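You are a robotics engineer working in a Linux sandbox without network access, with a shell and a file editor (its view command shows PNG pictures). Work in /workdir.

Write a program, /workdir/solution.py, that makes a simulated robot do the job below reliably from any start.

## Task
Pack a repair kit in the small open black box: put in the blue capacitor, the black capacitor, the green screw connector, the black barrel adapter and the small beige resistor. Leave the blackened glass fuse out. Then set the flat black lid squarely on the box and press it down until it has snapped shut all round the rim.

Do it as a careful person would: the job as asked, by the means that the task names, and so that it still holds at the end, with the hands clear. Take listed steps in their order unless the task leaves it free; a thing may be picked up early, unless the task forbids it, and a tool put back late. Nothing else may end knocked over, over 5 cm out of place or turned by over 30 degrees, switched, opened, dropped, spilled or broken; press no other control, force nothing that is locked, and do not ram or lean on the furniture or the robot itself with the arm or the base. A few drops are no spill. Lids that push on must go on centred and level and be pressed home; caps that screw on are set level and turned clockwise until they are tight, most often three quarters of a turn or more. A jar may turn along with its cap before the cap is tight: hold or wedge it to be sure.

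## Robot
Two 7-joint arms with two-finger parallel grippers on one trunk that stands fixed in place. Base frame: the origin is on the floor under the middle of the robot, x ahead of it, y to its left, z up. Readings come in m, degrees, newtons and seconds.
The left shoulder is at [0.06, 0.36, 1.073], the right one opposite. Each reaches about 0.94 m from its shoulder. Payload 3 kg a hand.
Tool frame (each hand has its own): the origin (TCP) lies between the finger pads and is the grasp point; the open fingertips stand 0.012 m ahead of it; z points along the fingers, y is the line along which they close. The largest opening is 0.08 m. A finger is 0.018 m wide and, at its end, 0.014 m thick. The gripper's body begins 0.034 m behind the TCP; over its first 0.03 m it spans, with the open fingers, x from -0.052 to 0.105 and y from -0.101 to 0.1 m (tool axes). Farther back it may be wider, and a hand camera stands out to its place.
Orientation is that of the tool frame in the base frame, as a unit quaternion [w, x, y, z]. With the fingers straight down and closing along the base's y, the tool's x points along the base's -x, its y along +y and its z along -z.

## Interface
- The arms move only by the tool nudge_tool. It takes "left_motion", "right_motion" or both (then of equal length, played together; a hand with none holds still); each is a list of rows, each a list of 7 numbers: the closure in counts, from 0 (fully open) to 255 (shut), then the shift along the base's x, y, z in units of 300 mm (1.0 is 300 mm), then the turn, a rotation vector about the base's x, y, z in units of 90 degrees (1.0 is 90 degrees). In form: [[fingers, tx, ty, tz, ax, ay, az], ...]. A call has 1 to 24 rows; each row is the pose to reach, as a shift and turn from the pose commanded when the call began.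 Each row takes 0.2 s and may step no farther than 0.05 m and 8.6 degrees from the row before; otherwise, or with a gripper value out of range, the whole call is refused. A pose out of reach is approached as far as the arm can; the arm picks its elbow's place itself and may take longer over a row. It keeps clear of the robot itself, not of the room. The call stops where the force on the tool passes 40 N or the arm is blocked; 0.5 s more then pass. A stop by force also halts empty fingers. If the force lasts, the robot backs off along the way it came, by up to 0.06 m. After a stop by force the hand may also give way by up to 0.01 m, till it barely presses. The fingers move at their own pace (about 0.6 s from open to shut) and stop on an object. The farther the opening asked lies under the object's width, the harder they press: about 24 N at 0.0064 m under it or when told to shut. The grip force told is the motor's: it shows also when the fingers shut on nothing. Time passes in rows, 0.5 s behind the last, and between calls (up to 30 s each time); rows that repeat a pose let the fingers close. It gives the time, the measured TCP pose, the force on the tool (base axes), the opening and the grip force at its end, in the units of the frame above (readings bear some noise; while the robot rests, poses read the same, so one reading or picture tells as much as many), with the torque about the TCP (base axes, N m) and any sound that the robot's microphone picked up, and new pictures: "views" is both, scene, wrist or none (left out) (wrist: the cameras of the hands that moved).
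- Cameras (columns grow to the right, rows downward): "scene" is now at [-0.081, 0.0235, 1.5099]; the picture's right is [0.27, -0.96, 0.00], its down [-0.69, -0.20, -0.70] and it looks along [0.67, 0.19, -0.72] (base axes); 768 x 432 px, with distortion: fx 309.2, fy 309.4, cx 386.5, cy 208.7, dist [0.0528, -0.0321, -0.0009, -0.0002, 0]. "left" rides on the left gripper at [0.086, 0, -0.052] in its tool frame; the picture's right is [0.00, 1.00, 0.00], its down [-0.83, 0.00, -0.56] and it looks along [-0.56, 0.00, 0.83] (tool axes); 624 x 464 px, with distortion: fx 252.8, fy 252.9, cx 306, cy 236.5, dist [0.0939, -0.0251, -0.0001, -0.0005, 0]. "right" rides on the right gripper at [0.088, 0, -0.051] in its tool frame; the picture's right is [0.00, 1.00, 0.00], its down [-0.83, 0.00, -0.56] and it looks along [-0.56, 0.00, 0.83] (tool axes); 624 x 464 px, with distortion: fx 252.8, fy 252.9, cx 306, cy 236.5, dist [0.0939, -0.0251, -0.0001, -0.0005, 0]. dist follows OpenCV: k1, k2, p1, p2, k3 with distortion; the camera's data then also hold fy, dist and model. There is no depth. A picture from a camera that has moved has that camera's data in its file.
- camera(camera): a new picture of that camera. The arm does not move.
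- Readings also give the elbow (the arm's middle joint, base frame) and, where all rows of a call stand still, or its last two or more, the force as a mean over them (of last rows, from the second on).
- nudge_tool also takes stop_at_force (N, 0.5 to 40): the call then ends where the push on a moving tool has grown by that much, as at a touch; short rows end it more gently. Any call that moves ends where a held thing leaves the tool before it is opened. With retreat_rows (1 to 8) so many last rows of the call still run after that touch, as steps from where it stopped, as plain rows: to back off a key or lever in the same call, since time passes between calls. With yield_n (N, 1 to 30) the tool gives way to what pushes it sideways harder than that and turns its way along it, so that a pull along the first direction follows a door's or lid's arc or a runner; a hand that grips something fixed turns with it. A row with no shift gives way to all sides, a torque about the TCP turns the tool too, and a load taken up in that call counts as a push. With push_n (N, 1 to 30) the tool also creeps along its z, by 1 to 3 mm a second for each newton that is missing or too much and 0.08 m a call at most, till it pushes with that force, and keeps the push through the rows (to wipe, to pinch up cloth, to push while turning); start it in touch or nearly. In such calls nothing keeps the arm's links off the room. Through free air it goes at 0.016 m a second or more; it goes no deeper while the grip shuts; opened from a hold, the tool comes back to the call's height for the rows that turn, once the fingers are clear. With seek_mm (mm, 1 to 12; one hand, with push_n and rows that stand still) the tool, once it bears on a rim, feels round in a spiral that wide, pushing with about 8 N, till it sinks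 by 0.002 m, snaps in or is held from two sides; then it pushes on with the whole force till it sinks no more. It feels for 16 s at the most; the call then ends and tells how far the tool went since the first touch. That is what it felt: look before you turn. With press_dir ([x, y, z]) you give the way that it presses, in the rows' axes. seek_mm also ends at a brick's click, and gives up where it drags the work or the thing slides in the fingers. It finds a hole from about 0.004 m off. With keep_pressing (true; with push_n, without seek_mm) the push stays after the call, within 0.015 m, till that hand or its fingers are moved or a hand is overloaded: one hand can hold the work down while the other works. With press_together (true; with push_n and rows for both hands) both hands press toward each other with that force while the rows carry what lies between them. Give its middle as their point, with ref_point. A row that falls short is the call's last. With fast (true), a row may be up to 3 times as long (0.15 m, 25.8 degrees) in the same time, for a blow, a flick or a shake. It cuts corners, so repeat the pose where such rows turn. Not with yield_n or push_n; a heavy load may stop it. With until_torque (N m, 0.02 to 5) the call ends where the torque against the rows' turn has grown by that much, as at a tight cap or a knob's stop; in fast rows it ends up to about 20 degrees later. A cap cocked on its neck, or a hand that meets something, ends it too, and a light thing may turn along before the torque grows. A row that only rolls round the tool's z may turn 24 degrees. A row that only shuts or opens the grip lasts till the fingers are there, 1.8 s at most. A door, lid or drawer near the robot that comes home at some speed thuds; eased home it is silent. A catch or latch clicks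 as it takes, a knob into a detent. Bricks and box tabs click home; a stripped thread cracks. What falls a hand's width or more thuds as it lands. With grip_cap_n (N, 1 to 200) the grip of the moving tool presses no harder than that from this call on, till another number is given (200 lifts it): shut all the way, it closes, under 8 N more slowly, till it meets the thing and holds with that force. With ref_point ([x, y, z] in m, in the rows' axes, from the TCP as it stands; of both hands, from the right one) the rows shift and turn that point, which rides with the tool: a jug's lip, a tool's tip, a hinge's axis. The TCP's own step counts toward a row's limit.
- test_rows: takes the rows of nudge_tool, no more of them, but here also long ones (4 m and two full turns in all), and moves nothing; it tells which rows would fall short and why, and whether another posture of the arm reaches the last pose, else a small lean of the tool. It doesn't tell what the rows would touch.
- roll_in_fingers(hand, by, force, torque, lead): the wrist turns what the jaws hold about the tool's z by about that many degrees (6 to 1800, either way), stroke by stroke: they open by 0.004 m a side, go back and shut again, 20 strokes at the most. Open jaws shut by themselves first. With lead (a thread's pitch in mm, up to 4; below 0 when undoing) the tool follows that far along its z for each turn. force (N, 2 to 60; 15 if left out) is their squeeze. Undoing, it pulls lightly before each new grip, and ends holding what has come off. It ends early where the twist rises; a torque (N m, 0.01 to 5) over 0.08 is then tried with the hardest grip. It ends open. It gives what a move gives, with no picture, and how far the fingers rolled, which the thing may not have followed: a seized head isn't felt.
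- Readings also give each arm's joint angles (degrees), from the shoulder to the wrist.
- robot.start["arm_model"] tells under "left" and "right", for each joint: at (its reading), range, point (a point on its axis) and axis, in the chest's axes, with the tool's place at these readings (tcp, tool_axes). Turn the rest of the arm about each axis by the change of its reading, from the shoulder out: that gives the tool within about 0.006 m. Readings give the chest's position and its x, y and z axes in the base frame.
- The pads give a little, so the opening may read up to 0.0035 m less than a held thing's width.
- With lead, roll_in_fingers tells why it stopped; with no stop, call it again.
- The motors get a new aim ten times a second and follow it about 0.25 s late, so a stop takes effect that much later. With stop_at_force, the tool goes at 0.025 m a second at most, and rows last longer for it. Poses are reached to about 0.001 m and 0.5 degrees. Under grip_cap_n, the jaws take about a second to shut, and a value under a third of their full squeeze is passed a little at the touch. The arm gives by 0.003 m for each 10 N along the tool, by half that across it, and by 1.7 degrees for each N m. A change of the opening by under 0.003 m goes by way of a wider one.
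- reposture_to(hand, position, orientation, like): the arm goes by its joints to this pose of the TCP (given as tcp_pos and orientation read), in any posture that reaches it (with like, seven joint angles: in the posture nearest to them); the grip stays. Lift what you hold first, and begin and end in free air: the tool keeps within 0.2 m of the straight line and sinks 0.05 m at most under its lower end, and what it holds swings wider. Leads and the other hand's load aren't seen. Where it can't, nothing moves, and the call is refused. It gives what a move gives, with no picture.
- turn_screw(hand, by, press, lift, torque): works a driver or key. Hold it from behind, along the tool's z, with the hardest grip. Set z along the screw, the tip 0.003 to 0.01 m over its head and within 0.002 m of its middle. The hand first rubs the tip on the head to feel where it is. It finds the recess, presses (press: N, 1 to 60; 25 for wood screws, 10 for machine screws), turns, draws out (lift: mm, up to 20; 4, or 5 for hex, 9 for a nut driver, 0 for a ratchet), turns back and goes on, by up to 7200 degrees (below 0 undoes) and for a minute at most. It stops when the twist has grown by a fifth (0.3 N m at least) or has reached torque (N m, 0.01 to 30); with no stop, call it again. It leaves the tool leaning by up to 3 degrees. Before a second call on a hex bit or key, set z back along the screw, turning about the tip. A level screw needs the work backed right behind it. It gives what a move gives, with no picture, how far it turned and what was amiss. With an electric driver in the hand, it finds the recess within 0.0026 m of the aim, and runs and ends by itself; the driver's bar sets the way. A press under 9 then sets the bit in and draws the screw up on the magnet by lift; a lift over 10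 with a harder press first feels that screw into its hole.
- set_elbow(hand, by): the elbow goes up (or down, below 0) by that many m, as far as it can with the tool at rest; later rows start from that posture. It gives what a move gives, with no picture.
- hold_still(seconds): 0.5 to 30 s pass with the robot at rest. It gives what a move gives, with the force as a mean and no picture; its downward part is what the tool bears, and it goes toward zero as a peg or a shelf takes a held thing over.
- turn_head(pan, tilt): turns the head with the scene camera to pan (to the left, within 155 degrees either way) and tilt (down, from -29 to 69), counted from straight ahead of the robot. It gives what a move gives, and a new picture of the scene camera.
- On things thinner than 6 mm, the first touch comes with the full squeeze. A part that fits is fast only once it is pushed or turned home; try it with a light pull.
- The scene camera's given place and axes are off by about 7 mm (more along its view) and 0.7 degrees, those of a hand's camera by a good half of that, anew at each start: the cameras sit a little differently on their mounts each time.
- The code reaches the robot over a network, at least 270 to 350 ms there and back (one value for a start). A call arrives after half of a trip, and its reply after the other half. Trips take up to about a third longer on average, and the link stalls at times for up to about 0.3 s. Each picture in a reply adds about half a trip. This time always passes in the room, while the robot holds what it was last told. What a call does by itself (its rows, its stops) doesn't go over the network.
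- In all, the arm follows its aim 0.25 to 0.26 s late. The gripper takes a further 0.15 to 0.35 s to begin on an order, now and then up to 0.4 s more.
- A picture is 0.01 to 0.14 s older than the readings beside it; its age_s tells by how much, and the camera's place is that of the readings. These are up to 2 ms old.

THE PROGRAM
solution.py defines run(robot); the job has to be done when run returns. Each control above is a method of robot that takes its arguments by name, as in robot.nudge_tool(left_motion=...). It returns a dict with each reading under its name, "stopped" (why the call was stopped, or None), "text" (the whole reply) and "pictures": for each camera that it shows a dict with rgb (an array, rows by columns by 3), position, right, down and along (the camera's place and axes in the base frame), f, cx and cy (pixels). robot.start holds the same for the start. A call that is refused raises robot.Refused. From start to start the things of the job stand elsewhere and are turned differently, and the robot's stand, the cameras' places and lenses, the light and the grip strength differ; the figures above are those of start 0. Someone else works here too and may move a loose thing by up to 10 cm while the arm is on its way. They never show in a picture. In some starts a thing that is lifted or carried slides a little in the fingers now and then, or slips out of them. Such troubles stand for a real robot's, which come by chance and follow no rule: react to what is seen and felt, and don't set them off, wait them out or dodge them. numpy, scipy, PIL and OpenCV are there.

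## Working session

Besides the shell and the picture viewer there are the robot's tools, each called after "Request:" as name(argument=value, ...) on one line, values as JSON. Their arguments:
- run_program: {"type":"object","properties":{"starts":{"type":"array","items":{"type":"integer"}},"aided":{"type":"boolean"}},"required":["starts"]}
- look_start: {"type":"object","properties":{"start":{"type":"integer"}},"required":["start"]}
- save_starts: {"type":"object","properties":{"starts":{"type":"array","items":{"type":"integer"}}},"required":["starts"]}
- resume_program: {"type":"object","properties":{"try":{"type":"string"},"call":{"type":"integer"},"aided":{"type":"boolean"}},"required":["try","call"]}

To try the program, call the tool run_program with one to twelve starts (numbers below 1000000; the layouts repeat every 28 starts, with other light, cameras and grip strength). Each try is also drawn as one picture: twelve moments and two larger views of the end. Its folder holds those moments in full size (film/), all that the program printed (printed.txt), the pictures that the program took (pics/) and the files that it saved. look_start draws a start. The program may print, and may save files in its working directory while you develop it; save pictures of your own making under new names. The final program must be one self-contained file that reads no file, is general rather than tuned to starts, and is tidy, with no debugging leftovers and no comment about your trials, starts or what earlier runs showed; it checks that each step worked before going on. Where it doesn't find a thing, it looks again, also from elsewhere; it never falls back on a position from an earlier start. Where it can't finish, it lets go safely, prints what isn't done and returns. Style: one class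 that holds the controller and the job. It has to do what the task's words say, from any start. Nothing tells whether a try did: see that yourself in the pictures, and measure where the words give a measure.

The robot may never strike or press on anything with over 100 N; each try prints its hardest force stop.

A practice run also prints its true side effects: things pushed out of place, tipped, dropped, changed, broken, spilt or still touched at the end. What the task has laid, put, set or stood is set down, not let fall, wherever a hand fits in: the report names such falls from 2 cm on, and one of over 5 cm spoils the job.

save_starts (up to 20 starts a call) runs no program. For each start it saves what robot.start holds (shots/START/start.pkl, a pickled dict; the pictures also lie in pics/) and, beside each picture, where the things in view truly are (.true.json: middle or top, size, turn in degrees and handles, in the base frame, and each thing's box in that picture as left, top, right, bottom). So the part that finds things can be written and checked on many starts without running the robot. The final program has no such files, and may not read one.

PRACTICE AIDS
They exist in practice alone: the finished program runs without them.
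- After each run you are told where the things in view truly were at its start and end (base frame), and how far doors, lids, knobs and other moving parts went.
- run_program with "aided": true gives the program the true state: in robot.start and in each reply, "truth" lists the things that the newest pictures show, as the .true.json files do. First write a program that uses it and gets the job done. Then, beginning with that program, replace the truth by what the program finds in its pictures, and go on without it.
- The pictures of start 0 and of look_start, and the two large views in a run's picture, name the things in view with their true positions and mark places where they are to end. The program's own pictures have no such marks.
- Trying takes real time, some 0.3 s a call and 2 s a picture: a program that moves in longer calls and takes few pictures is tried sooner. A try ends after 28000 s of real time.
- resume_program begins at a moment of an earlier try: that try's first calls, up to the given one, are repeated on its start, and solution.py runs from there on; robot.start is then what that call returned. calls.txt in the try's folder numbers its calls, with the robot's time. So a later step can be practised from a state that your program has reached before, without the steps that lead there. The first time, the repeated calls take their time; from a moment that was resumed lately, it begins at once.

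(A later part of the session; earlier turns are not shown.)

```bash
cd /workdir && wc -l src/* && cat src/40_job.py
```

```text
   84 src/00_head.py
  237 src/10_geo.py
  204 src/20_see.py
  236 src/30_move.py
  391 src/40_job.py
 1152 total
    # ------------------------------------------------------------------ grasping

    def part_grasps(self, name):
        """Ways to grip a small part: across it or by its ends, and aslant if need be."""
        shape, place = self.SHAPES[name], self.places[name]
        length, width, height = shape.size
        across, endwise = (3, 1) if name.endswith("capacitor") else (0, 4)
        ways = [(skew, skew, width, width, length, across + abs(skew) / 8) for skew in range(-48, 49, 12)]
        ways.append((90, 0, shape.ends, shape.span, width, endwise + 350 * (shape.span - length)))
        for (angle, skew, grip, gap, side, cost), flip, pitch, back in product(
                ways, (0, 180), (0, 12, 24, 35, 45), (0, 0.3, 0.5)):
            yaw, lean, slant = place[3] + angle + flip, np.radians(pitch), np.radians(abs(skew))
            ahead = 0.006 * np.sin(lean) + back * side
            lift = max(0.0015, height / 2 - 0.004) + self.TIP * np.cos(lean) + 0.009 * np.sin(lean)
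            spot = self.placed(np.array([ahead, 0, lift]), np.r_[place[:3], yaw])
            yield Record(pose=np.r_[spot, yaw, pitch, 0], width=grip, skew=skew, feel=0.0,
                         opening=gap * np.cos(slant) + side * np.sin(slant) + 0.011,
                         cost=cost + pitch / 15 + 10 * back)

    def slab_grasps(self, name):
        """Ways to grip the box by a wall, or the lid by its knob, and aslant if need be."""
        place, (length, width, height) = self.places[name], self.SHAPES[name].size
        for quarter, pitch, skew in product(range(4), (0, 12, 24, 35, 42), (0, 14, -14, 28, -28)):
            tool = self.turn(*place[3:]) @ self.turn(90 * quarter + skew, pitch) @ self.FINGERS_DOWN
            slack = 0.012 + 0.02 * np.sin(np.radians(abs(skew)))
            if name == "lid":
                lean, gap = np.radians(pitch), self.KNOB.size[1 - quarter % 2]
                lift = height + 0.0008 + self.TIP * np.cos(lean) + 0.009 * np.sin(lean)
                yield Record(pose=self.pose_of(self.placed(np.array([self.KNOB.x, 0, lift]), place), tool),
                             opening=gap + slack, width=gap, skew=skew, feel=0.012,
                             cost=pitch + 4 * abs(skew) + (0, 6, 3, 6)[quarter])
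                continue
            along, across = (width, length) if quarter % 2 else (length, width)
            for side, end in product((-1, 1), (0, 1)):
                spot = np.array([end * (along / 2 - 0.023), side * (across - self.WALL) / 2, height - 0.001])
                yield Record(pose=self.pose_of(self.placed(spot, place + [0, 0, 0, 90 * quarter]), tool),
                             opening=0.006 + slack, width=self.WALL, skew=skew, feel=0.0,
                             cost=pitch / 15 + abs(skew) / 2 + end + quarter % 2)

    def choose_grasp(self, name):
        """The easiest grasp that an arm reaches and that keeps clear of the other things."""
        palm = self.cuboid(np.linspace(-0.052, 0.105, 14), np.linspace(-0.1, 0.1, 17), [-0.034])
        grasps = list(self.part_grasps(name) if name in self.PARTS else self.slab_grasps(name))
        poses, options = np.array([grasp.pose for grasp in grasps]), []
        for arm in self.arms:
            stretch, twist = self.strain(arm, poses)
            options += [Record(**vars(grasp), arm=arm, strain=250 * max(far + 0.015, 0) + 0.3 * arm.parked
                               + 0.002 * abs(self.wound(arm, grasp.pose)[3] - arm.pose[3]))
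                        for grasp, far, turned in zip(grasps, stretch, twist) if far < -0.001 and turned < 0]
        if not options:
            raise RuntimeError(f"the {name} is out of reach")
        others = {other: place for other, place in self.places.items()
                  if self.apart(place, self.places[name]) > 0.011}

        def cost(grasp):
            hand = np.vstack([*self.fingers(grasp.opening), palm])
            swept = np.vstack([hand - back * self.UP for back in (0, 0.012, 0.024)])
            room = self.clearance(swept @ self.tool_axes(grasp.pose).T + grasp.pose[:3], others)
            misses = sum(self.apart(grasp.pose, pose) < 0.005 and abs(self.wrap(grasp.pose[3] - pose[3], 180)) < 8
                         for pose in self.missed)
            return grasp.cost + grasp.strain + 1500 * max(0.004 - room, 0) + 2 * misses

        return min(options, key=cost)

    def take(self, name):
        """Grip a thing that has just been seen, and give the arm that holds it."""
        grasp, place = self.choose_grasp(name), self.places[name]
        arm = grasp.arm
        self.travel(arm, self.over(arm, grasp.pose), grasp.opening)
        if not self.fallen and self.apart(self.glance(arm, name), place) > 0.006:
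            raise RuntimeError(f"the {name} has been moved")
        self.settle(arm, self.over(arm, grasp.pose), 0.002)
        self.missed.append(grasp.pose)
        if self.lower(arm, grasp.pose, grasp.feel):
            if arm.pose[2] > grasp.pose[2] + 0.005:
                raise RuntimeError(f"something is in the way of the {name}")
            self.move(arm, arm.pose + 0.001 * self.RISE)
        self.set_opening(arm, 0)
        if not max(grasp.width - 0.0028, 0.0008) < arm.width < grasp.width + 0.002:
            raise RuntimeError(f"the fingers have not got hold of the {name}")
        self.missed.pop()
        tool = self.tool_axes(arm.pose)
        arm.load = Record(name=name, width=arm.width, grasp=grasp, origin=(place[:3] - arm.pose[:3]) @ tool,
                          axes=tool.T @ self.turn(grasp.skew) @ self.turn(*place[3:]))
        arm.load.origin[1] = ((place[:3] - grasp.pose[:3]) @ self.tool_axes(grasp.pose))[1]
        arm.load.home = self.fallen.home if self.fallen else self.load_place(arm)
        self.fallen = None
        return arm

    def load_place(self, arm):
        """Where the held thing is now."""
        tool = self.tool_axes(arm.pose)
        x, y, _ = tool @ arm.load.axes[:, 0]
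        return np.r_[arm.pose[:3] + tool @ arm.load.origin, np.degrees(np.arctan2(y, x))]

    def pose_for(self, arm, place):
        """The pose at which the held thing lies level at a place, whichever way round is easier."""
        def effort(pose):
            stretch, twist = self.strain(arm, pose)
            return (twist > 0) + 10 * max(stretch + 0.01, 0) + 1e-4 * abs(self.wound(arm, pose)[3] - arm.pose[3])

        tools = (self.turn(place[3] + flip) @ arm.load.axes.T for flip in (0, 180))
        return min((self.pose_of(place[:3] - tool @ arm.load.origin, tool) for tool in tools), key=effort)

    def release(self, arm, opening):
        """Let go of the load and draw the hand up."""
        arm.load = None
        self.set_opening(arm, opening)
        self.rise(arm, self.safe_height(arm, arm.pose))

    def set_down(self, arm, pose):
        """Lower the load on to the table at a pose and let go."""
        self.lower(arm, pose, 0.003)
        self.places[arm.load.name] = self.load_place(arm) * [1, 1, 0, 1] + [0, 0, self.table, 0]
        self.release(arm, arm.load.grasp.opening)

    def beyond_range(self, name, spots):
        """How much too far away spots are for a thing; the box has to be in range of both hands."""
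        ranges = [self.apart(spots, arm.shoulder) for arm in self.arms]
        return (np.max if name == "box" else np.min)(ranges, axis=0) - self.RANGES.get(name, self.REACH)

    def bring_near(self, name):
        """See a thing from close above, after drawing it in if it is too far to work on."""
        view = self.find(name)
        if name in self.MARKS:
            self.orient(name, view)
        place = self.places[name]
        if self.beyond_range(name, place) < 0:
            return
        shifts = self.cuboid(np.arange(-0.33, 0.03, 0.008), np.arange(-0.3, 0.3, 0.008), [0])
        front = min(other[0] for other in self.places.values()) - 0.03
        shifts = shifts[(self.beyond_range(name, place[:3] + shifts) < -0.01) & (place[0] + shifts[:, 0] > front)]
        if not len(shifts):
            raise RuntimeError(f"there is no room to bring the {name} within reach")
        bulk = self.placed(self.bulk(name), place)
        room = self.clearance(bulk + shifts[:, None], self.places, name)
        shift = shifts[np.argmax(np.minimum(room, 0.035) - 0.12 * np.linalg.norm(shifts, axis=1))]
        swept = np.vstack([bulk + share * shift for share in np.linspace(0, 1, 20)])
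        lift = 0.005 if self.clearance(swept, self.places, name) > 0.004 else 0.025
        arm = self.take(name)
        goal = arm.pose + np.r_[shift, 0, 0, 0]
        self.rise(arm, goal[2] + lift)
        self.move(arm, goal + lift * self.RISE, 0.012)
        self.set_down(arm, goal)
        self.find(name, arm)
        if self.beyond_range(name, self.places[name]) > 0:
            raise RuntimeError(f"the {name} is still too far away")

    def put_back(self, arm):
        """Set the load down where it came from; the box, open or shut, stays where it is."""
        if arm.load.name == "box" or self.snapped:
            pose = np.r_[arm.pose[:2], min(arm.load.grasp.pose[2], arm.pose[2] - 0.001), arm.pose[3:]]
        else:
            pose = self.pose_for(arm, arm.load.home)
            self.travel(arm, pose)
        self.set_down(arm, pose)

    def recover(self):
        """After a failed step: put back what is held, and free the hand."""
        self.box_ready = False
        arm = min(self.arms, key=lambda arm: arm.parked)
        if arm.load:
            self.put_back(arm)
        else:
            self.release(arm, arm.width + 0.006 * (arm.closure == 255))
        self.troubled = False

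    # ------------------------------------------------------------------ packing

    def in_box(self, place):
        """A place in the box's frame, on its floor."""
        box = self.places["box"]
        return np.r_[((place[:3] - box[:3]) @ self.turn(box[3]))[:2], self.FLOOR, place[3] - box[3]]

    def note_fall(self, arm):
        """Note where a thing that has slipped out has come down, and whether that may be in the box."""
        name, place = arm.load.name, self.load_place(arm)
        distance = self.clearance(place[None, :3], {"box": self.places["box"] + [0, 0, 0.02, 0]})
        if name == "lid" and distance < 0.09:
            self.fallen = arm.load
        if name in self.PARTS and distance < 0.04:
            self.contents[name] = self.in_box(place)
        place[2], arm.load = self.table, None
        self.places[name] = place

    def choose_slot(self, arm, opening, failed):
        """The best place of the hand, in the box's frame, for setting the held part down.

        Once a spot has proved to be blocked, one nearer to an end of the box is preferred.
        """
        name, box = arm.load.name, self.places["box"]
        length, width, height = self.SHAPES["box"].size
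        cavity = np.array([length, width]) / 2 - self.WALL
        spots = self.cuboid(np.arange(-0.036, 0.0361, 0.0015), np.arange(-0.024, 0.0241, 0.0015), [0])
        suited, options = np.array(self.PARTS[name]), []
        if failed:
            suited[0] = np.copysign(cavity[0], suited[0])
        for yaw in range(0, 360, 90):
            tool = self.tool_axes(np.array([0, 0, 0, yaw, 0, 0]))
            body, bulk = (self.carried(arm, points) @ tool.T for points in (self.body(name), self.bulk(name)))
            fingers = np.vstack(self.fingers(opening)) @ tool.T
            slots = spots + (self.FLOOR - min(body[:, 2].min(), fingers[:, 2].min())) * self.UP
            fingers = fingers[fingers[:, 2] + slots[0, 2] < height + 0.001]
            to_walls = (cavity - np.abs(np.vstack([bulk, fingers]) + slots[:, None])[..., :2]).min((1, 2))
            to_parts = self.clearance(np.vstack([body, fingers]) + slots[:, None], self.contents)
            poses = np.c_[self.placed(slots, box), np.tile([box[3] + yaw, 0, 0], (len(slots), 1))]
            stretch, twist = self.strain(arm, poses)
            x, y, _ = tool @ arm.load.axes[:, 0]
            askew = abs(self.wrap(np.degrees(np.arctan2(y, x)) - suited[2], 180)) / 90
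            costs = (6000 * np.maximum(0.0025 * max(len(failed), 1) - to_walls, 0)
                     + 1500 * np.maximum(0.002 - to_parts, 0) + 2 * askew
                     + 300 * self.apart(slots + body.mean(0), suited)
                     + 0.002 * abs(self.wound(arm, poses[0])[3] - arm.pose[3])
                     + 1000 * ((stretch > -0.003) | (twist > 0)))
            for slot in failed:
                costs += 3000 * np.maximum(0.005 * len(failed) - self.apart(slots, slot), 0)
            options.append((costs.min(), np.r_[slots[costs.argmin()], yaw]))
        return min(options, key=lambda option: option[0])[1]

    def slot_pose(self, slot):
        """The pose of the hand at a place in the box's frame."""
        box = self.places["box"]
        return np.r_[self.placed(slot[:3], box), box[3] + slot[3], 0, 0]

    def pack(self, name):
        """Pick a part up and set it down in the box, as deep as the fingers get in."""
        self.look_over_box()
        if name in self.contents:
            return
        self.bring_near(name)
        arm = self.take(name)
        opening, failed = arm.load.grasp.width + 0.004, []
        highest = min(self.SHAPES["box"].size[2] - self.FLOOR - self.SHAPES[name].size[2], 0.017)
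        for _ in range(4):
            slot = self.choose_slot(arm, opening, failed)
            box = self.places["box"]
            self.travel(arm, self.slot_pose(slot))
            seen = self.glance(arm, "box")
            if self.apart(seen, box) > 0.006:
                if self.beyond_range("box", seen) > 0:
                    raise RuntimeError("the box has been moved out of reach")
                continue
            if failed:
                self.places["box"] = seen
            pose = self.slot_pose(slot)
            self.settle(arm, self.over(arm, pose), 0.001)
            self.lower(arm, pose, 0.001)
            in_the_way = abs(slot[0]) < 0.012 and not failed  # a heap in the middle would bar the fingers
            if arm.pose[2] - pose[2] < (0.006 if in_the_way else highest):
                self.contents[name] = self.in_box(self.load_place(arm))
                del self.places[name]
                self.release(arm, opening)
                return
            failed.append(slot)
        raise RuntimeError(f"the {name} finds no free spot in the box")

    def look_over_box(self):
        """Have the box within reach; a part in doubt counts as packed only if it is nowhere on the table."""
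        if self.box_ready:
            return
        self.bring_near("box")
        for name in self.contents.keys() & self.places.keys():
            if self.search(name):
                del self.contents[name]
            else:
                print(f"The {name} is nowhere on the table, so it is taken to be in the box.")
                del self.places[name]
        self.box_ready = True

    # ------------------------------------------------------------------ closing

    def measure_lid(self, arm):
        """See how the lid sits in the fingers, against the bare table where it lay."""
        self.travel(arm, self.pose_for(arm, arm.load.home))
        view = self.make_view(arm, self.picture(arm))
        corners = self.carried(arm, self.body("lid")) @ view.tool.T + view.tcp
        knob = view.tcp + view.tool @ [0, 0, self.TIP]
        turn, shift, hits = self.align(view, [corners], knob, [0.003, 0.003, 0.0002, 0.004, 0.004, 0.04],
                                       (24, 12, 6, 3, 2))
        if hits.mean() < 0.6:
            raise RuntimeError("the lid does not sit squarely in the fingers")
        origin = (view.tcp + view.tool @ arm.load.origin - knob) @ turn.T + knob + shift
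        arm.load.origin = (origin - view.tcp) @ view.tool
        arm.load.axes = view.tool.T @ turn @ view.tool @ arm.load.axes

    def retrieve_lid(self):
        """Take a lid that has fallen on the box or by it, and lay it where it was."""
        middle = (self.places["box"] + self.places["lid"][:4]) / 2
        arm = self.viewer(middle)
        self.go_look(arm, *middle[:2], 0.22)
        view = self.look(arm)
        self.places["lid"] = self.fit_fallen_lid(view)
        self.orient("lid", view)
        self.put_back(self.take("lid"))

    def press_lid_on(self, arm, offset):
        """Lay the held lid level on the rim, at a small offset from where it seems centred, and press."""
        self.measure_lid(arm)
        box, rim = self.places["box"], np.r_[offset, self.SHAPES["box"].size[2], 0]
        seat = self.pose_for(arm, box + rim)
        self.travel(arm, seat + np.r_[0.06 * self.turn(seat[3])[:, 0], 0, 0, 0])
        self.places["box"] = self.glance(arm, "box")
        if self.apart(self.places["box"], box) > 0.006:
            raise RuntimeError("the box has been moved")
        seat = self.pose_for(arm, self.places["box"] + rim)
        self.travel(arm, seat)
        self.move(arm, seat + 0.006 * self.RISE)
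        self.settle(arm, seat + 0.006 * self.RISE, 0.0006)
        if not self.move(arm, seat - 0.004 * self.RISE, 0.0006, touch=3) or arm.pose[2] > seat[2] + 0.006:
            raise RuntimeError("the lid does not come down on the rim")
        self.move(arm, arm.pose - 0.028 * self.RISE, 0.0012, touch=24)

    def put_lid_on(self):
        """Set the lid on the box and press it home by its knob."""
        if self.fallen and not self.snapped:
            self.retrieve_lid()
        if self.snapped:
            return
        self.look_over_box()
        self.bring_near("lid")
        arm = self.take("lid")
        for offset in ((0, 0), (0.0015, 0), (-0.0015, 0), (0, 0.0015), (0, -0.0015)):
            self.press_lid_on(arm, offset)
            if self.snapped:
                self.places["lid"] = self.load_place(arm)
                self.release(arm, arm.load.grasp.opening)
                return
        raise RuntimeError("the lid does not snap")

    def press_rim(self):
        """Press on the lid's corners away from the knob, and feel that they are down."""
        arm = min(self.arms, key=lambda arm: arm.parked)
        lid = np.r_[self.places["box"][:3], self.places["lid"][3]]
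        top = self.SHAPES["box"].size[2] + self.SHAPES["lid"].size[2]
        yaw = lid[3] + 90 * round((arm.pose[3] - lid[3]) / 90)
        for side in (-1, 1):
            pose = np.r_[self.placed(np.array([0.032, 0.016 * side, top + self.TIP]), lid), yaw, 0, 0]
            self.travel(arm, pose, 0.001)
            self.move(arm, pose + 0.003 * self.RISE)
            touched = self.move(arm, pose - 0.02 * self.RISE, 0.001, touch=16)
            if not touched or arm.pose[2] > pose[2] + 0.002:
                raise RuntimeError("the lid is not down all round")

    # ------------------------------------------------------------------ the job

    def persist(self, step, *arguments):
        """Try a step until it works; tell whether it did."""
        for _ in range(self.ATTEMPTS):
            try:
                if self.troubled:
                    self.recover()
                step(*arguments)
                return True
            except RuntimeError as trouble:
                print(f"Setback: {trouble}.")
                self.troubled = True
        return False

    def fill_box(self):
        """Pack all the parts; tell whether they are in."""
        for _ in range(2):
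            for name in self.PARTS:
                if not self.persist(self.look_over_box):
                    return False
                self.persist(self.pack, name)
            self.box_ready = False
            if self.persist(self.look_over_box) and len(self.contents) == len(self.PARTS):
                return True
        return False

    def work(self):
        """Do the job and leave the hands clear."""
        views = [self.make_view(arm, self.robot.start["pictures"][arm.hand]) for arm in self.arms]
        self.table = self.estimate_table(views)
        try:
            closed = (self.persist(self.explore) and self.fill_box()
                      and self.persist(self.put_lid_on) and self.persist(self.press_rim))
        except TimeoutError as trouble:
            print(f"Giving up: {trouble}.")
            closed, self.troubled = False, True
        self.deadline = np.inf
        for arm in self.arms:
            self.persist(self.park, arm)
        for name in self.PARTS.keys() - self.contents.keys():
            print(f"Not done: the {name} is not in the box.")
        print("The kit is packed and the lid is shut." if closed else "Not done: the lid is not shut.")


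def run(robot):
    """Do the job."""
    KitPacker(robot).work()
```

```bash
cd /workdir && cat src/00_head.py src/10_geo.py src/20_see.py
```

```text
"""Pack the repair kit into the project box and snap the lid shut."""

from contextlib import suppress
from itertools import product
from types import SimpleNamespace as Record

import cv2
import numpy as np
from scipy import ndimage
from scipy.optimize import linear_sum_assignment
from scipy.spatial.transform import Rotation


class KitPacker:
    """Finds the things with the hand cameras, packs the box and closes it.

    Lengths are in metres and angles in degrees. A pose is [x, y, z, yaw, pitch, roll]; at zero
    angles the fingers point down and the camera is on the robot's side. A thing's place is
    [x, y, z, yaw], with pitch and roll if it leans: z is its underside, and its own x runs along it.
    A step that fails raises RuntimeError; what is held is then put back and the step begun anew.
    """

    # The parts in the order of packing, each with the spot in the box (x, y, yaw) that suits it.
    PARTS = {"blue capacitor": (-0.003, 0.02, 0), "black capacitor": (-0.003, -0.02, 0),
             "screw connector": (-0.001, 0.0, 90), "barrel adapter": (0.032, 0.0, 0),
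             "resistor": (-0.027, 0.0, 0)}
    # Given in mm. size: length, width and height of the body; ends: the length with tabs or a tip;
    # span: the length that these may take, whichever way round the thing lies.
    SHAPES = {name: Record(colour=colour, size=np.array(size) / 1000, ends=ends / 1000, span=span / 1000,
                           round=name.endswith(("capacitor", "adapter", "fuse")))
              for name, colour, size, ends, span in (
                  ("blue capacitor", "blue", (25, 15.5, 15.5), 25, 25),
                  ("black capacitor", "black", (25, 15.5, 15.5), 25, 25),
                  ("screw connector", "green", (16, 10, 11), 16, 16),
                  ("barrel adapter", "black", (26, 12.7, 12.7), 36, 46),
                  ("resistor", "beige", (22, 9, 9), 34, 34),
                  ("fuse", "black", (24, 6, 6), 34, 34),
                  ("box", None, (99.4, 67.4, 33), 100, 100),
                  ("lid", None, (99.4, 67.4, 4.2), 100, 100))}
    # How bright the black parts are in blue light, against the wood.
    SHADES = {"black capacitor": 0.38, "barrel adapter": 0.19, "fuse": 0.48}
    WALL, FLOOR = 0.0025, 0.004
    KNOB = Record(x=-0.025, size=(0.018, 0.023), top=0.009)
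    # What tells a thing's ends apart: x, z, length and width of a patch round the knob or the tip.
    MARKS = {"lid": (-0.025, 0.0063, 0.0234, 0.03), "barrel adapter": (0.0205, 0.0063, 0.007, 0.008)}

    UP = np.array([0.0, 0.0, 1.0])
    RISE = np.array([0.0, 0.0, 1.0, 0.0, 0.0, 0.0])
    FINGERS_DOWN = np.diag([-1.0, 1.0, -1.0])
    OPEN, TIP = 0.08, 0.012
    # Corners of a pad as its camera sees them: tool axes, y counted from the pad's face.
    PAD = np.array([[9, 9.5, 9], [9, -1.1, 8.8], [-4, 0.5, 11.5], [-9, 0.8, 10.5], [-9, 0.7, -0.6],
                    [-9, 0.5, -5.9], [-9, 8.6, -6.3], [9, 9.7, -5.6]]) / 1000
    # Tool z and the finger's thickness there.
    FINGER = ((0.012, 0.014), (0.003, 0.0152), (-0.006, 0.0165), (-0.011, 0.0185),
              (-0.016, 0.0213), (-0.025, 0.025), (-0.034, 0.029))
    # The work space begins this far ahead; things are worked on within these distances of a shoulder.
    NEAREST, REACH, RANGES = 0.47, 0.875, {"box": 0.768, "lid": 0.798}
    # Camera places for searching: x, y to the hand's own side, and height over the table.
    VIEWPOINTS = ((0.72, 0.14, 0.33), (0.80, 0.03, 0.27), (0.58, 0.03, 0.3), (0.60, 0.28, 0.3),
                  (0.88, 0.25, 0.3))
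    ATTEMPTS, TIME_ALLOWED = 5, 1200

    def __init__(self, robot):
        self.robot, start = robot, robot.start
        self.clock, self.deadline = start["clock"], start["clock"] + self.TIME_ALLOWED
        self.places = {}    # where each thing was last seen on the table
        self.contents = {}  # places of the packed parts, in the box's frame
        self.missed = []    # poses at which a grip has failed
        self.fallen = None  # the lid's load record, while it may lie on the box unfastened
        self.troubled = self.box_ready = self.snapped = False
        self.arms = []
        for hand, side in (("right", -1), ("left", 1)):
            joint = np.dot(start["arm_model"][hand]["point"][0], start["chest axes"])
            self.arms.append(Record(hand=hand, side=side, shoulder=start["chest position"] + joint,
                                    rest=list(start[f"{hand}_joint angles"]),
                                    closure=0, load=None, parked=False))
        self.note(start)
        self.table = min(arm.pose[2] for arm in self.arms) - 0.2  # keeps the hands high till it is measured
        for arm in self.arms:
            picture, tool = start["pictures"][arm.hand], self.tool_axes(arm.pose)
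            arm.axes = arm.given_axes = tool.T @ self.camera_axes(picture)
            arm.eye = arm.given_eye = (picture["position"] - arm.pose[:3]) @ tool

    # ------------------------------------------------------------------ geometry

    @staticmethod
    def turn(yaw, pitch=0.0, roll=0.0):
        """Rotation matrix from degrees about z, then the new y, then the new x."""
        angles = np.stack(np.broadcast_arrays(yaw, pitch, roll), axis=-1)
        return Rotation.from_euler("ZYX", angles, degrees=True).as_matrix()

    @staticmethod
    def wrap(angle, period=360):
        """The equivalent angle nearest to zero."""
        return (angle + period / 2) % period - period / 2

    @staticmethod
    def apart(a, b):
        """Level distance between points, places or poses."""
        return np.linalg.norm(a[..., :2] - b[..., :2], axis=-1)

    @staticmethod
    def cuboid(xs, ys, zs):
        """All combinations of the given coordinates, as points."""
        return np.stack(np.meshgrid(xs, ys, zs, indexing="ij"), -1).reshape(-1, 3).astype(float)

    def tool_axes(self, pose):
        """The tool's axes at one pose or many, as the columns of a rotation matrix."""
        return self.turn(*pose[..., 3:].T) @ self.FINGERS_DOWN

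    def pose_of(self, position, tool):
        """The pose with this position and these tool axes."""
        return np.r_[position, Rotation.from_matrix(tool @ self.FINGERS_DOWN).as_euler("ZYX", degrees=True)]

    def placed(self, points, place):
        """Points of a thing's own frame in the base frame."""
        return points @ self.turn(*place[3:]).T + place[:3]

    def body(self, name):
        """Points that span a thing's body, in its own frame."""
        shape = self.SHAPES[name]
        length, width, height = shape.size
        if not shape.round:
            return self.cuboid((-length / 2, length / 2), (-width / 2, width / 2), (0, height))
        return np.array([[x, np.cos(a) * width / 2, (1 + np.sin(a)) * height / 2]
                         for x in (-length / 2, length / 2) for a in np.radians(range(0, 360, 30))])

    def bulk(self, name):
        """Points all through the room that a thing may take, in its own frame."""
        shape = self.SHAPES[name]
        xs, ys = (np.linspace(-size / 2, size / 2, 2 + int(size / 0.007))
                  for size in (shape.ends, shape.size[1]))
        return self.cuboid(xs + (shape.span - shape.ends) / 2, ys, (0, shape.size[2]))

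    def fingers(self, opening):
        """Points all through each of the two fingers, in the tool frame."""
        one = np.vstack([self.cuboid(np.linspace(-0.009, 0.009, 4),
                                     opening / 2 + np.linspace(0, thickness, 4), [z])
                         for z, thickness in self.FINGER])
        return np.array([one, one * [1, -1, 1]])

    def clearance(self, points, places, but=None):
        """How far a set of points, or each of many sets, keeps from the things at some places."""
        least = np.full(points.shape[:-2], 0.1)
        for name in places.keys() - {but}:
            shape, place = self.SHAPES[name], places[name]
            own = np.abs((points - place[:3]) @ self.turn(*place[3:]))
            beyond = own - [shape.span / 2, shape.size[1] / 2, shape.size[2]]
            least = np.minimum(least, beyond.max(-1).min(-1))
        return least

    def strain(self, arm, pose):
        """How far a pose lies beyond an arm's reach, and beyond the range that its wrist turns."""
        x, y, z = np.einsum("...i,...ij->j...", arm.shoulder - pose[..., :3], self.tool_axes(pose))
        stretch = np.hypot(np.hypot(x, y) - 0.088, z + 0.207) - 0.7194
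        return stretch, np.abs(self.wrap(np.degrees(np.arctan2(y, x)) + 45 * arm.side)) - 150

    @staticmethod
    def bearing(arm, point):
        """The direction from an arm's shoulder to a point."""
        x, y = point[:2] - arm.shoulder[:2]
        return np.degrees(np.arctan2(y, x))

    def wound(self, arm, pose):
        """The same pose with its yaw counted within the range that the wrist turns."""
        middle = self.bearing(arm, pose) - 45 * arm.side
        return np.r_[pose[:3], middle + self.wrap(pose[3] - middle), pose[4:]]

    # ------------------------------------------------------------------ pictures

    @staticmethod
    def camera_axes(picture):
        """A picture's right, down and viewing direction as a rotation matrix."""
        axes = np.array([picture["right"], picture["down"], picture["along"]]).T
        return Rotation.from_matrix(axes).as_matrix()

    @staticmethod
    def project(view, points):
        """Pixels of base-frame points."""
        q = (points - view.eye) @ view.axes
        n = q[..., :2] / np.maximum(q[..., 2:], 1e-3)
        k1, k2, p1, p2, k3 = view.dist
        r2 = np.minimum((n * n).sum(-1, keepdims=True), 2.6)
        n = (n * (1 + r2 * (k1 + r2 * (k2 + r2 * k3)) + 2 * (n @ [p2, p1])[..., None])
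             + r2 * [p2, p1])
        return n * view.lens.diagonal()[:2] + view.lens[:2, 2]

    @staticmethod
    def unproject(view, pixels, z):
        """Points at height z that the pixels show."""
        flat = np.asarray(pixels, float).reshape(-1, 1, 2)
        n = cv2.undistortPoints(flat, view.lens, view.dist)[:, 0]
        rays = np.c_[n, np.ones(len(n))] @ view.axes.T
        return view.eye + rays * ((z - view.eye[2]) / np.minimum(rays[:, 2:], -1e-3))

    @staticmethod
    def sample(image, pixels, outside=0.0):
        """Values of a picture at fractional pixels."""
        return ndimage.map_coordinates(image.astype(np.float32, copy=False),
                                       np.moveaxis(pixels[..., ::-1], -1, 0), order=1, cval=outside)

    @staticmethod
    def outline(view, points, spacing, phase=0.5):
        """Points along the outline of a convex body as a view sees it, and their directions."""
        q = (points - view.eye) @ view.axes
        flat = q[:, :2] / np.maximum(q[:, 2:], 1e-3)
        ring = points[cv2.convexHull(flat.astype(np.float32), returnPoints=False)[:, 0]]
        spots, ways = [], []
        for a, b in zip(ring, np.roll(ring, -1, 0)):
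            length = np.linalg.norm(b - a)
            count = max(1, round(length / spacing))
            spots.append(a + np.outer((np.arange(count) + phase) / count, b - a))
            ways.append(np.tile((b - a) / length, (count, 1)))
        return np.vstack(spots), np.vstack(ways)

    def silhouette(self, view, points, grow=0):
        """Mask of the pixels that a convex body covers, grown by some pixels."""
        mask = np.zeros(view.grey.shape, np.uint8)
        if ((points - view.eye) @ view.axes[:, 2]).min() > 0.005:
            ring = self.project(view, self.outline(view, points, 0.004, 0.0)[0])
            ring = np.round(np.clip(ring, -2000, 2000) * 16).astype(np.int32)
            cv2.fillPoly(mask, [ring], 1, shift=4)
            if grow:
                cv2.polylines(mask, [ring], True, 1, 2 * grow, shift=4)
        return mask > 0

    def make_view(self, arm, picture):
        """A hand camera's picture with its corrected place and its colours sorted."""
        tool = self.camera_axes(picture) @ arm.given_axes.T
        tcp = picture["position"] - tool @ arm.given_eye
        colours = cv2.GaussianBlur(picture["rgb"].astype(np.float32), (0, 0), 0.7)
        view = Record(tool=tool, tcp=tcp, eye=tcp + tool @ arm.eye, axes=tool @ arm.axes,
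                      dist=np.array(picture["dist"]), grey=colours.mean(2),
                      lens=np.array([[picture["f"], 0, picture["cx"]],
                                     [0, picture["fy"], picture["cy"]], [0, 0, 1]]))
        view.hidden = np.ones(view.grey.shape, bool)
        view.hidden[2:int(picture["cy"] + 0.77 * picture["fy"]), 2:-2] = False
        for finger in self.fingers(arm.width - 0.002):
            view.hidden |= self.silhouette(view, finger * [1.2, 1, 1] @ tool.T + tcp, 4)
        self.sort_colours(view, colours)
        return view

    @staticmethod
    def sort_colours(view, colours):
        """Mark the wood, and the colours of the things as they differ from the wood."""
        slopes = np.diff(np.log(cv2.GaussianBlur(colours, (0, 0), 0.7) + 8), axis=2)
        warm = (slopes.max(2) < -0.04) & ~view.hidden
        if warm.mean() < 0.02:
            raise RuntimeError("the table is not in view")
        view.bright = np.percentile(view.grey[warm], 70)
        usual = np.median(slopes[warm & (view.grey > 0.55 * view.bright)], axis=0)
        tint = slopes[..., 0] - slopes[..., 1] * usual[0] / usual[1]
        view.wood = (warm & (view.grey > 0.4 * view.bright) & (np.abs(tint) < 0.05)
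                     & (np.abs(slopes.sum(2) / usual.sum() - 1) < 0.5))
        weight = view.wood + np.float32(1e-3)
        light = (cv2.blur(weight * np.where(view.wood, view.grey, view.bright), (61, 61))
                 / cv2.blur(weight, (61, 61)))
        red, green, blue = np.moveaxis(colours, 2, 0) / light
        view.masks = {"blue": (blue - red > 0.05) & (blue > 1.25 * green),
                      "green": (green - red > 0.02) & (tint > 0.15)}
        plain = ~ndimage.binary_dilation(view.masks["blue"] | view.masks["green"], iterations=3)
        view.masks["beige"] = (tint > 0.055) & (green > 0.35) & plain
        view.masks["black"] = (view.grey < 0.45 * light) & plain
        view.contrast = {"blue": -red, "green": 3 * (green - red * np.exp(usual[0])),
                         "beige": 6 * tint, "black": 0.75 * blue - 1.25 * red}
        view.shade = blue / np.exp(usual @ [1 / 3, 2 / 3])

    def edges(self, view, points, reach, spacing, above):
        """Look across a dark body's expected outline, above some height, for its edge.

        Gives the outline points that are in plain view, their outward directions in the
        picture, the edge pixels, and which of those are true edges.
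        """
        spots, ways = self.outline(view, points, spacing)
        at = self.project(view, spots)
        along = self.project(view, spots + 1e-4 * ways) - at
        out = along[:, ::-1] * [1, -1] / (np.linalg.norm(along, axis=1, keepdims=True) + 1e-12)
        clear = (self.sample(view.hidden, np.array([at, at + 3 * out]), 1.0).sum(0) == 0) & (spots[:, 2] > above)
        spots, at, out = spots[clear], at[clear], out[clear]
        steps = np.arange(-reach - 2.5, reach + 2.6, 0.5)
        line = self.sample(view.grey, at[:, None] + steps[:, None] * out[:, None], np.nan)
        rise = np.nan_to_num(line[:, 6:-4] - line[:, 4:-6])
        leaves_dark = line[:, :-10] < 0.6 * line[:, 10:]
        peak = np.argmax(rise * leaves_dark, 1).clip(1, rise.shape[1] - 2)
        rows = np.arange(len(at))
        a, b, c = rise[rows, peak - 1], rise[rows, peak], rise[rows, peak + 1]
        shift = steps[peak + 5] + 0.25 * np.clip((a - c) / np.minimum(a - 2 * b + c, -1e-6), -2, 2)
        found = at + shift[:, None] * out
        true = (leaves_dark[rows, peak] & (line[rows, peak + 10] > 0.33 * view.bright)
                & (self.sample(view.hidden, found, 1.0) == 0))
        return spots, out, found, true

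    def align(self, view, bodies, pivot, freedom, reaches, spacing=0.002, above=0.0):
        """Move dark convex bodies as one until their outlines lie on the edges seen.

        freedom: how far the shift (m) and the turn about the pivot (rad) may be expected to go.
        reaches: how many pixels to search in each round. Gives the turn, the shift and, for
        each visible outline point, whether it lies on an edge.
        """
        def moved(points, x):
            return (points - pivot) @ Rotation.from_rotvec(x[3:]).as_matrix().T + pivot + x[:3]

        freedom = np.maximum(freedom, 1e-7)
        x = np.zeros(6)
        for reach in reaches:
            seen = [self.edges(view, moved(body, x), reach, spacing, above) for body in bodies]
            spots, out, found, true = (np.concatenate(column) for column in zip(*seen))
            spots = (spots - pivot - x[:3]) @ Rotation.from_rotvec(x[3:]).as_matrix() + pivot
            gap, *nudged = (((self.project(view, moved(spots, x + nudge)) - found) * out).sum(1)
                            for nudge in 1e-6 * np.eye(7, 6, -1))
            slope = (np.array(nudged) - gap).T * 1e6 * freedom
            step = np.zeros(6)
            for _ in range(8):
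                weight = 2 * true / (1 + ((gap + slope @ step) / (0.25 * reach)) ** 2)
                step = -np.linalg.solve(slope.T * weight @ slope + np.eye(6),
                                        slope.T * weight @ gap + x / freedom)
            x = x + step * freedom
        hits = true & (np.abs(gap + slope @ step) < 1.3)
        return Rotation.from_rotvec(x[3:]).as_matrix(), x[:3], hits

    # ------------------------------------------------------------------ recognising

    def calibrate(self, arm, views):
        """Correct a camera's mount from where it sees the open pads; tell whether that worked."""
        view = Record(**vars(views[-1]))
        view.grey = np.max([v.grey for v in views], axis=0)
        view.hidden = np.zeros_like(view.hidden)
        pad = self.PAD + [0, arm.width / 2, 0]
        pads = [pad * [1, side, 1] @ view.tool.T + view.tcp for side in (1, -1)]
        turn, shift, hits = self.align(view, pads, view.eye, [0.005] * 3 + [0.004] * 3,
                                       (24, 16, 10, 6, 3, 2, 2), 0.0005)
        if hits.mean() < 0.75:
            return False
        arm.eye = (view.eye - shift @ turn - view.tcp) @ view.tool
        arm.axes = view.tool.T @ turn.T @ view.axes
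        return True

    def estimate_table(self, views):
        """The height at which two views from above the table agree."""
        middle = np.mean([v.eye for v in views], axis=0)
        span = np.arange(-0.2, 0.2, 0.004)
        grid = self.cuboid(middle[0] + span, middle[1] + span, [0])
        logs = [np.log(v.grey + 20) for v in views]
        details = [np.where(v.hidden, 0, cv2.GaussianBlur(log, (0, 0), 2.5) - cv2.blur(log, (31, 31)))
                   for v, log in zip(views, logs)]

        def agreement(z):
            a, b = (self.sample(d, self.project(v, grid + z * self.UP)) for v, d in zip(views, details))
            return a @ b / (np.linalg.norm(a[b != 0]) * np.linalg.norm(b[a != 0]) + 1e-6)

        height = max(min(v.tcp[2] for v in views) - np.arange(0.08, 0.5, 0.003), key=agreement)
        if agreement(height) < 0.4:
            raise RuntimeError("the views do not agree on the table's height")
        return height

    def bare(self, view, name, place):
        """The share of bare wood where a view should show a thing."""
        shown = self.silhouette(view, self.placed(self.body(name), place))
        shown = ndimage.binary_erosion(shown, iterations=2) & ~view.hidden
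        return view.wood[shown].sum() / max(shown.sum(), 1)

    def fit_slab(self, view, name, place, least):
        """Fit the box or the lid to the edges near a place: the place, and the share that fits.

        At least this share of the outline counts as due. The foot of the box is lost in shadow.
        """
        corners = self.placed(self.body(name), place)
        above = place[2] + (0.012 if name == "box" else -0.01)
        turn, shift, hits = self.align(view, [corners], corners.mean(0), [0.01, 0.01, 0.0003, 0, 0, 0.1],
                                       (16, 8, 4, 2), above=above)
        fitted = place[:4] + [*shift[:2], 0, np.degrees(np.arctan2(turn[1, 0], turn[0, 0]))]
        due = max(len(hits), least * (self.outline(view, corners, 0.002)[0][:, 2] > above).sum())
        return fitted, hits.sum() / due * (self.bare(view, name, fitted) < 0.04)

    def guess_slab(self, view, name, level, least):
        """Up to three places at some level where a dark patch is shaped like the box or the lid."""
        length, width, height = self.SHAPES[name].size
        cell, radius = 0.004, 1.3 * (view.eye[2] - self.table)
        span = np.arange(-radius, radius, cell)
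        grid = self.cuboid(view.eye[0] + span, view.eye[1] + span, [level + 0.8 * height])
        signs = np.where(view.hidden, 0, view.masks["black"] * 1.0 - view.wood)
        plan = self.sample(signs, self.project(view, grid)).reshape(len(span), -1)
        patch = self.cuboid(*[np.arange(-18, 19) * cell] * 2, [0])
        yaws, scores = np.arange(0, 180, 6), []
        for yaw in yaws:
            beyond = (np.abs(patch @ self.turn(yaw))[:, :2] - [length / 2, width / 2]).max(1)
            kernel = np.select([beyond < 0, beyond < 0.009], [1.0, -1.0]).reshape(37, 37)
            scores.append(cv2.filter2D(plan, -1, kernel / np.abs(kernel).sum(),
                                       borderType=cv2.BORDER_CONSTANT).ravel())
        best, turned = np.max(scores, 0), yaws[np.argmax(scores, 0)]
        for _ in range(3):
            k = best.argmax()
            if best[k] > least:
                yield np.r_[grid[k, :2], level, turned[k]]
            best[self.apart(grid, grid[k]) < 0.06] = 0

    def find_slab(self, view, name):
        """The best match for the box or the lid on the table: its place, and the share that fits."""
        if name in self.places:
            place, share = self.fit_slab(view, name, self.places[name], 0.35)
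            if share > 0.72:
                return place, share
        fits = [self.fit_slab(view, name, guess, 0.85) for guess in self.guess_slab(view, name, self.table, 0.4)]
        return max(fits, key=lambda fit: fit[1], default=(None, 0.0))

    def fit_fallen_lid(self, view):
        """The place of a lid that lies beside the box, leans against it or lies on its rim."""
        box, height = self.places["box"], self.SHAPES["box"].size[2]
        view = Record(**vars(view))
        view.hidden = view.hidden | self.silhouette(view, self.placed(self.body("box"), box), 2)
        fits = [(15, box + [0, 0, height, 0])]
        for rise, lean in ((0, 0), (height, 0), (0.6 * height, 0.4)):
            for guess in self.guess_slab(view, "lid", self.table + rise, 0.1):
                hinge = np.cross(self.UP, guess[:3] - box[:3]) / max(self.apart(guess, box), 1e-6)
                axes = Rotation.from_rotvec(lean * hinge).as_matrix() @ self.turn(guess[3])
                turn, shift, hits = self.align(view, [self.body("lid") @ axes.T + guess[:3]], guess[:3],
                                               [0.01, 0.01, 0.005 * lean, 0.4 * lean, 0.4 * lean, 0.1],
                                               (16, 12, 8, 6, 4, 2, 2))
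                place = self.pose_of(guess[:3] + shift, turn @ axes @ self.FINGERS_DOWN)
                hover = abs(self.placed(self.body("lid"), place)[:, 2].min() - self.table) if lean else 0
                if self.apart(place, box) < 0.2 and self.bare(view, "lid", place) < 0.05:
                    fits.append((hits.sum() - 0.5 * (~hits).sum() - 15 * lean - 2000 * hover, place))
        return max(fits, key=lambda fit: fit[0])[1]

    def fit_part(self, view, name, pixel, unknown):
        """Match a small thing's outline to the edges round a pixel: its place, and how well it fits."""
        shape, cell, half = self.SHAPES[name], 0.00033, 110
        level = self.table + shape.size[2] / 2
        spot = self.unproject(view, pixel, level)[0]
        span = np.arange(-half, half + 1) * cell
        pixels = self.project(view, self.cuboid(spot[0] + span, spot[1] + span, [level]))
        plan = self.sample(view.contrast[shape.colour], pixels).reshape(len(span), -1)
        plan = cv2.morphologyEx(plan, cv2.MORPH_CLOSE, np.ones((13, 13))).ravel()  # bridges a printed stripe
        plan[self.sample(unknown, pixels, 1.0) > 0] = np.nan
        yaws, ways = np.arange(0, 180, 3), self.turn(np.arange(0, 360, 7.5))[:, :2, 0]
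        rays = self.body(name) @ self.turn(yaws).transpose(0, 2, 1) + [*spot[:2], self.table] - view.eye
        shown = (view.eye + rays * (level - view.eye[2]) / rays[..., 2:] - spot)[..., :2]
        radii = ((shown @ ways.T).max(1)[..., None] / np.maximum(ways @ ways.T, 1e-3)).min(1)
        blur = 0.001 + 0.6 * np.linalg.norm(spot - view.eye) / view.lens[0, 0]
        offsets = self.cuboid(*[range(-12, 13, 2)] * 2, [0])[:, :2]

        def values(radii):
            cells = np.clip(np.round(radii[..., None] * ways / cell), 12 - half, half - 12) + half
            return plan[np.int32(cells @ [len(span), 1] + (offsets @ [len(span), 1])[:, None, None])]

        full = max(np.nanpercentile(plan, 98) - np.nanmedian(plan), 0.4)
        steps = (values(radii - blur) - values(radii + blur)) / full
        scores = np.nan_to_num(np.sqrt(steps.clip(0, 1)), nan=0.35).mean(2)
        offset, yaw = np.unravel_index(scores.argmax(), scores.shape)
        place, score = np.r_[spot[:2] + offsets[offset] * cell, self.table, yaws[yaw]], scores.max()
        if name in self.SHADES:
            core = self.placed(self.bulk(name) * [0.35, 0.6, 0] + [0, 0, shape.size[2] / 2], place)
            shade = np.percentile(self.sample(view.shade, self.project(view, core), 1.0), 35)
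            score -= 0.4 * max(abs(np.log((shade + 0.01) / self.SHADES[name])) - 0.25, 0)
        return place, score

    def blobs(self, view, colour, covered):
        """Middle pixels of the patches of a colour that may be small things lying on the table."""
        mask = ndimage.binary_opening(ndimage.binary_closing(view.masks[colour]) & ~covered)
        _, labels, stats, middles = cv2.connectedComponentsWithStats(mask.astype(np.uint8))
        middles = np.nan_to_num(middles)
        spots = self.unproject(view, middles, self.table)
        depths = (spots - view.eye) @ view.axes[:, 2]
        areas = stats[:, cv2.CC_STAT_AREA] * (depths / view.lens[0, 0]) ** 2
        rings = self.project(view, spots[:, None] + 0.028 * self.turn(np.arange(0, 360, 15))[:, :, 0])
        foreign = ~(view.wood | view.masks["blue"] | view.hidden | covered)
        likely = ((areas > 4e-5) & (areas < 1.2e-3) & (self.sample(foreign, rings).mean(1) < 0.45)
                  & (self.apart(spots, view.eye) < 1.3 * (view.eye[2] - self.table))
                  & (depths > 0.095) & (spots[:, 0] > self.NEAREST))
        likely[labels[ndimage.binary_dilation(view.hidden)]] = False
        return middles[likely][:8]

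    def scan(self, view):
        """The places of all the things that a view shows on the table.

        They are noted if the camera is right above the thing, or if it is new or has moved.
        """
        found, covered = {}, np.zeros_like(view.hidden)

        def fits_in(name, place):
            return self.clearance(place[None, :3], found) > self.SHAPES[name].size[1] / 3

        def accept(name, place):
            known = self.places.setdefault(name, place)
            place[3] = known[3] + self.wrap(place[3] - known[3], 180)
            if self.apart(place, view.eye) < 0.03 or self.apart(place, known) > 0.006:
                self.places[name] = place
            found[name] = place
            covered[self.silhouette(view, self.placed(self.body(name), place), 2)] = True

        held = [arm.load.name for arm in self.arms if arm.load]
        slabs = {name: self.find_slab(view, name) for name in ("box", "lid") if name not in held}
        for name, (place, share) in sorted(slabs.items(), key=lambda slab: -slab[1][1]):
            if share > 0.68 and fits_in(name, place):
                accept(name, place)
        for name in (slabs.keys() & self.places.keys()) - found.keys():
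            if self.bare(view, name, self.places[name]) < 0.05:
                covered |= self.silhouette(view, self.placed(self.body(name), self.places[name]), 2)
        for colour in view.masks:
            names = [name for name, shape in self.SHAPES.items() if shape.colour == colour]
            fits = [[self.fit_part(view, name, pixel, view.hidden | covered) for name in names]
                    for pixel in self.blobs(view, colour, covered)]
            gains = np.reshape([max(score - 0.54, 0) ** 2 * fits_in(name, place) for row in fits
                                for name, (place, score) in zip(names, row)], (-1, len(names)))
            pairs = zip(*linear_sum_assignment(gains, maximize=True))
            for row, k in sorted(pairs, key=lambda pair: -gains[pair]):
                name, place = names[k], fits[row][k][0]
                if gains[row, k] > gains[row].max() / 2 and name not in held and fits_in(name, place):
                    accept(name, place)
        return found

    def orient(self, name, view):
        """Turn a thing's own frame so that its mark lies where the view shows it."""
        x, z, length, width = self.MARKS[name]
        span = np.linspace(-0.5, 0.5, 40)
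        area = self.cuboid(x + span * length, span * width, [z])
        relief = ndimage.gaussian_gradient_magnitude(view.grey, 1.2)

        def roughness(place):
            return self.sample(relief, self.project(view, self.placed(area, place))).mean()

        place = self.places[name]
        self.places[name] = max(place, np.r_[place[:3], place[3] + 180, -place[4:]], key=roughness)
```

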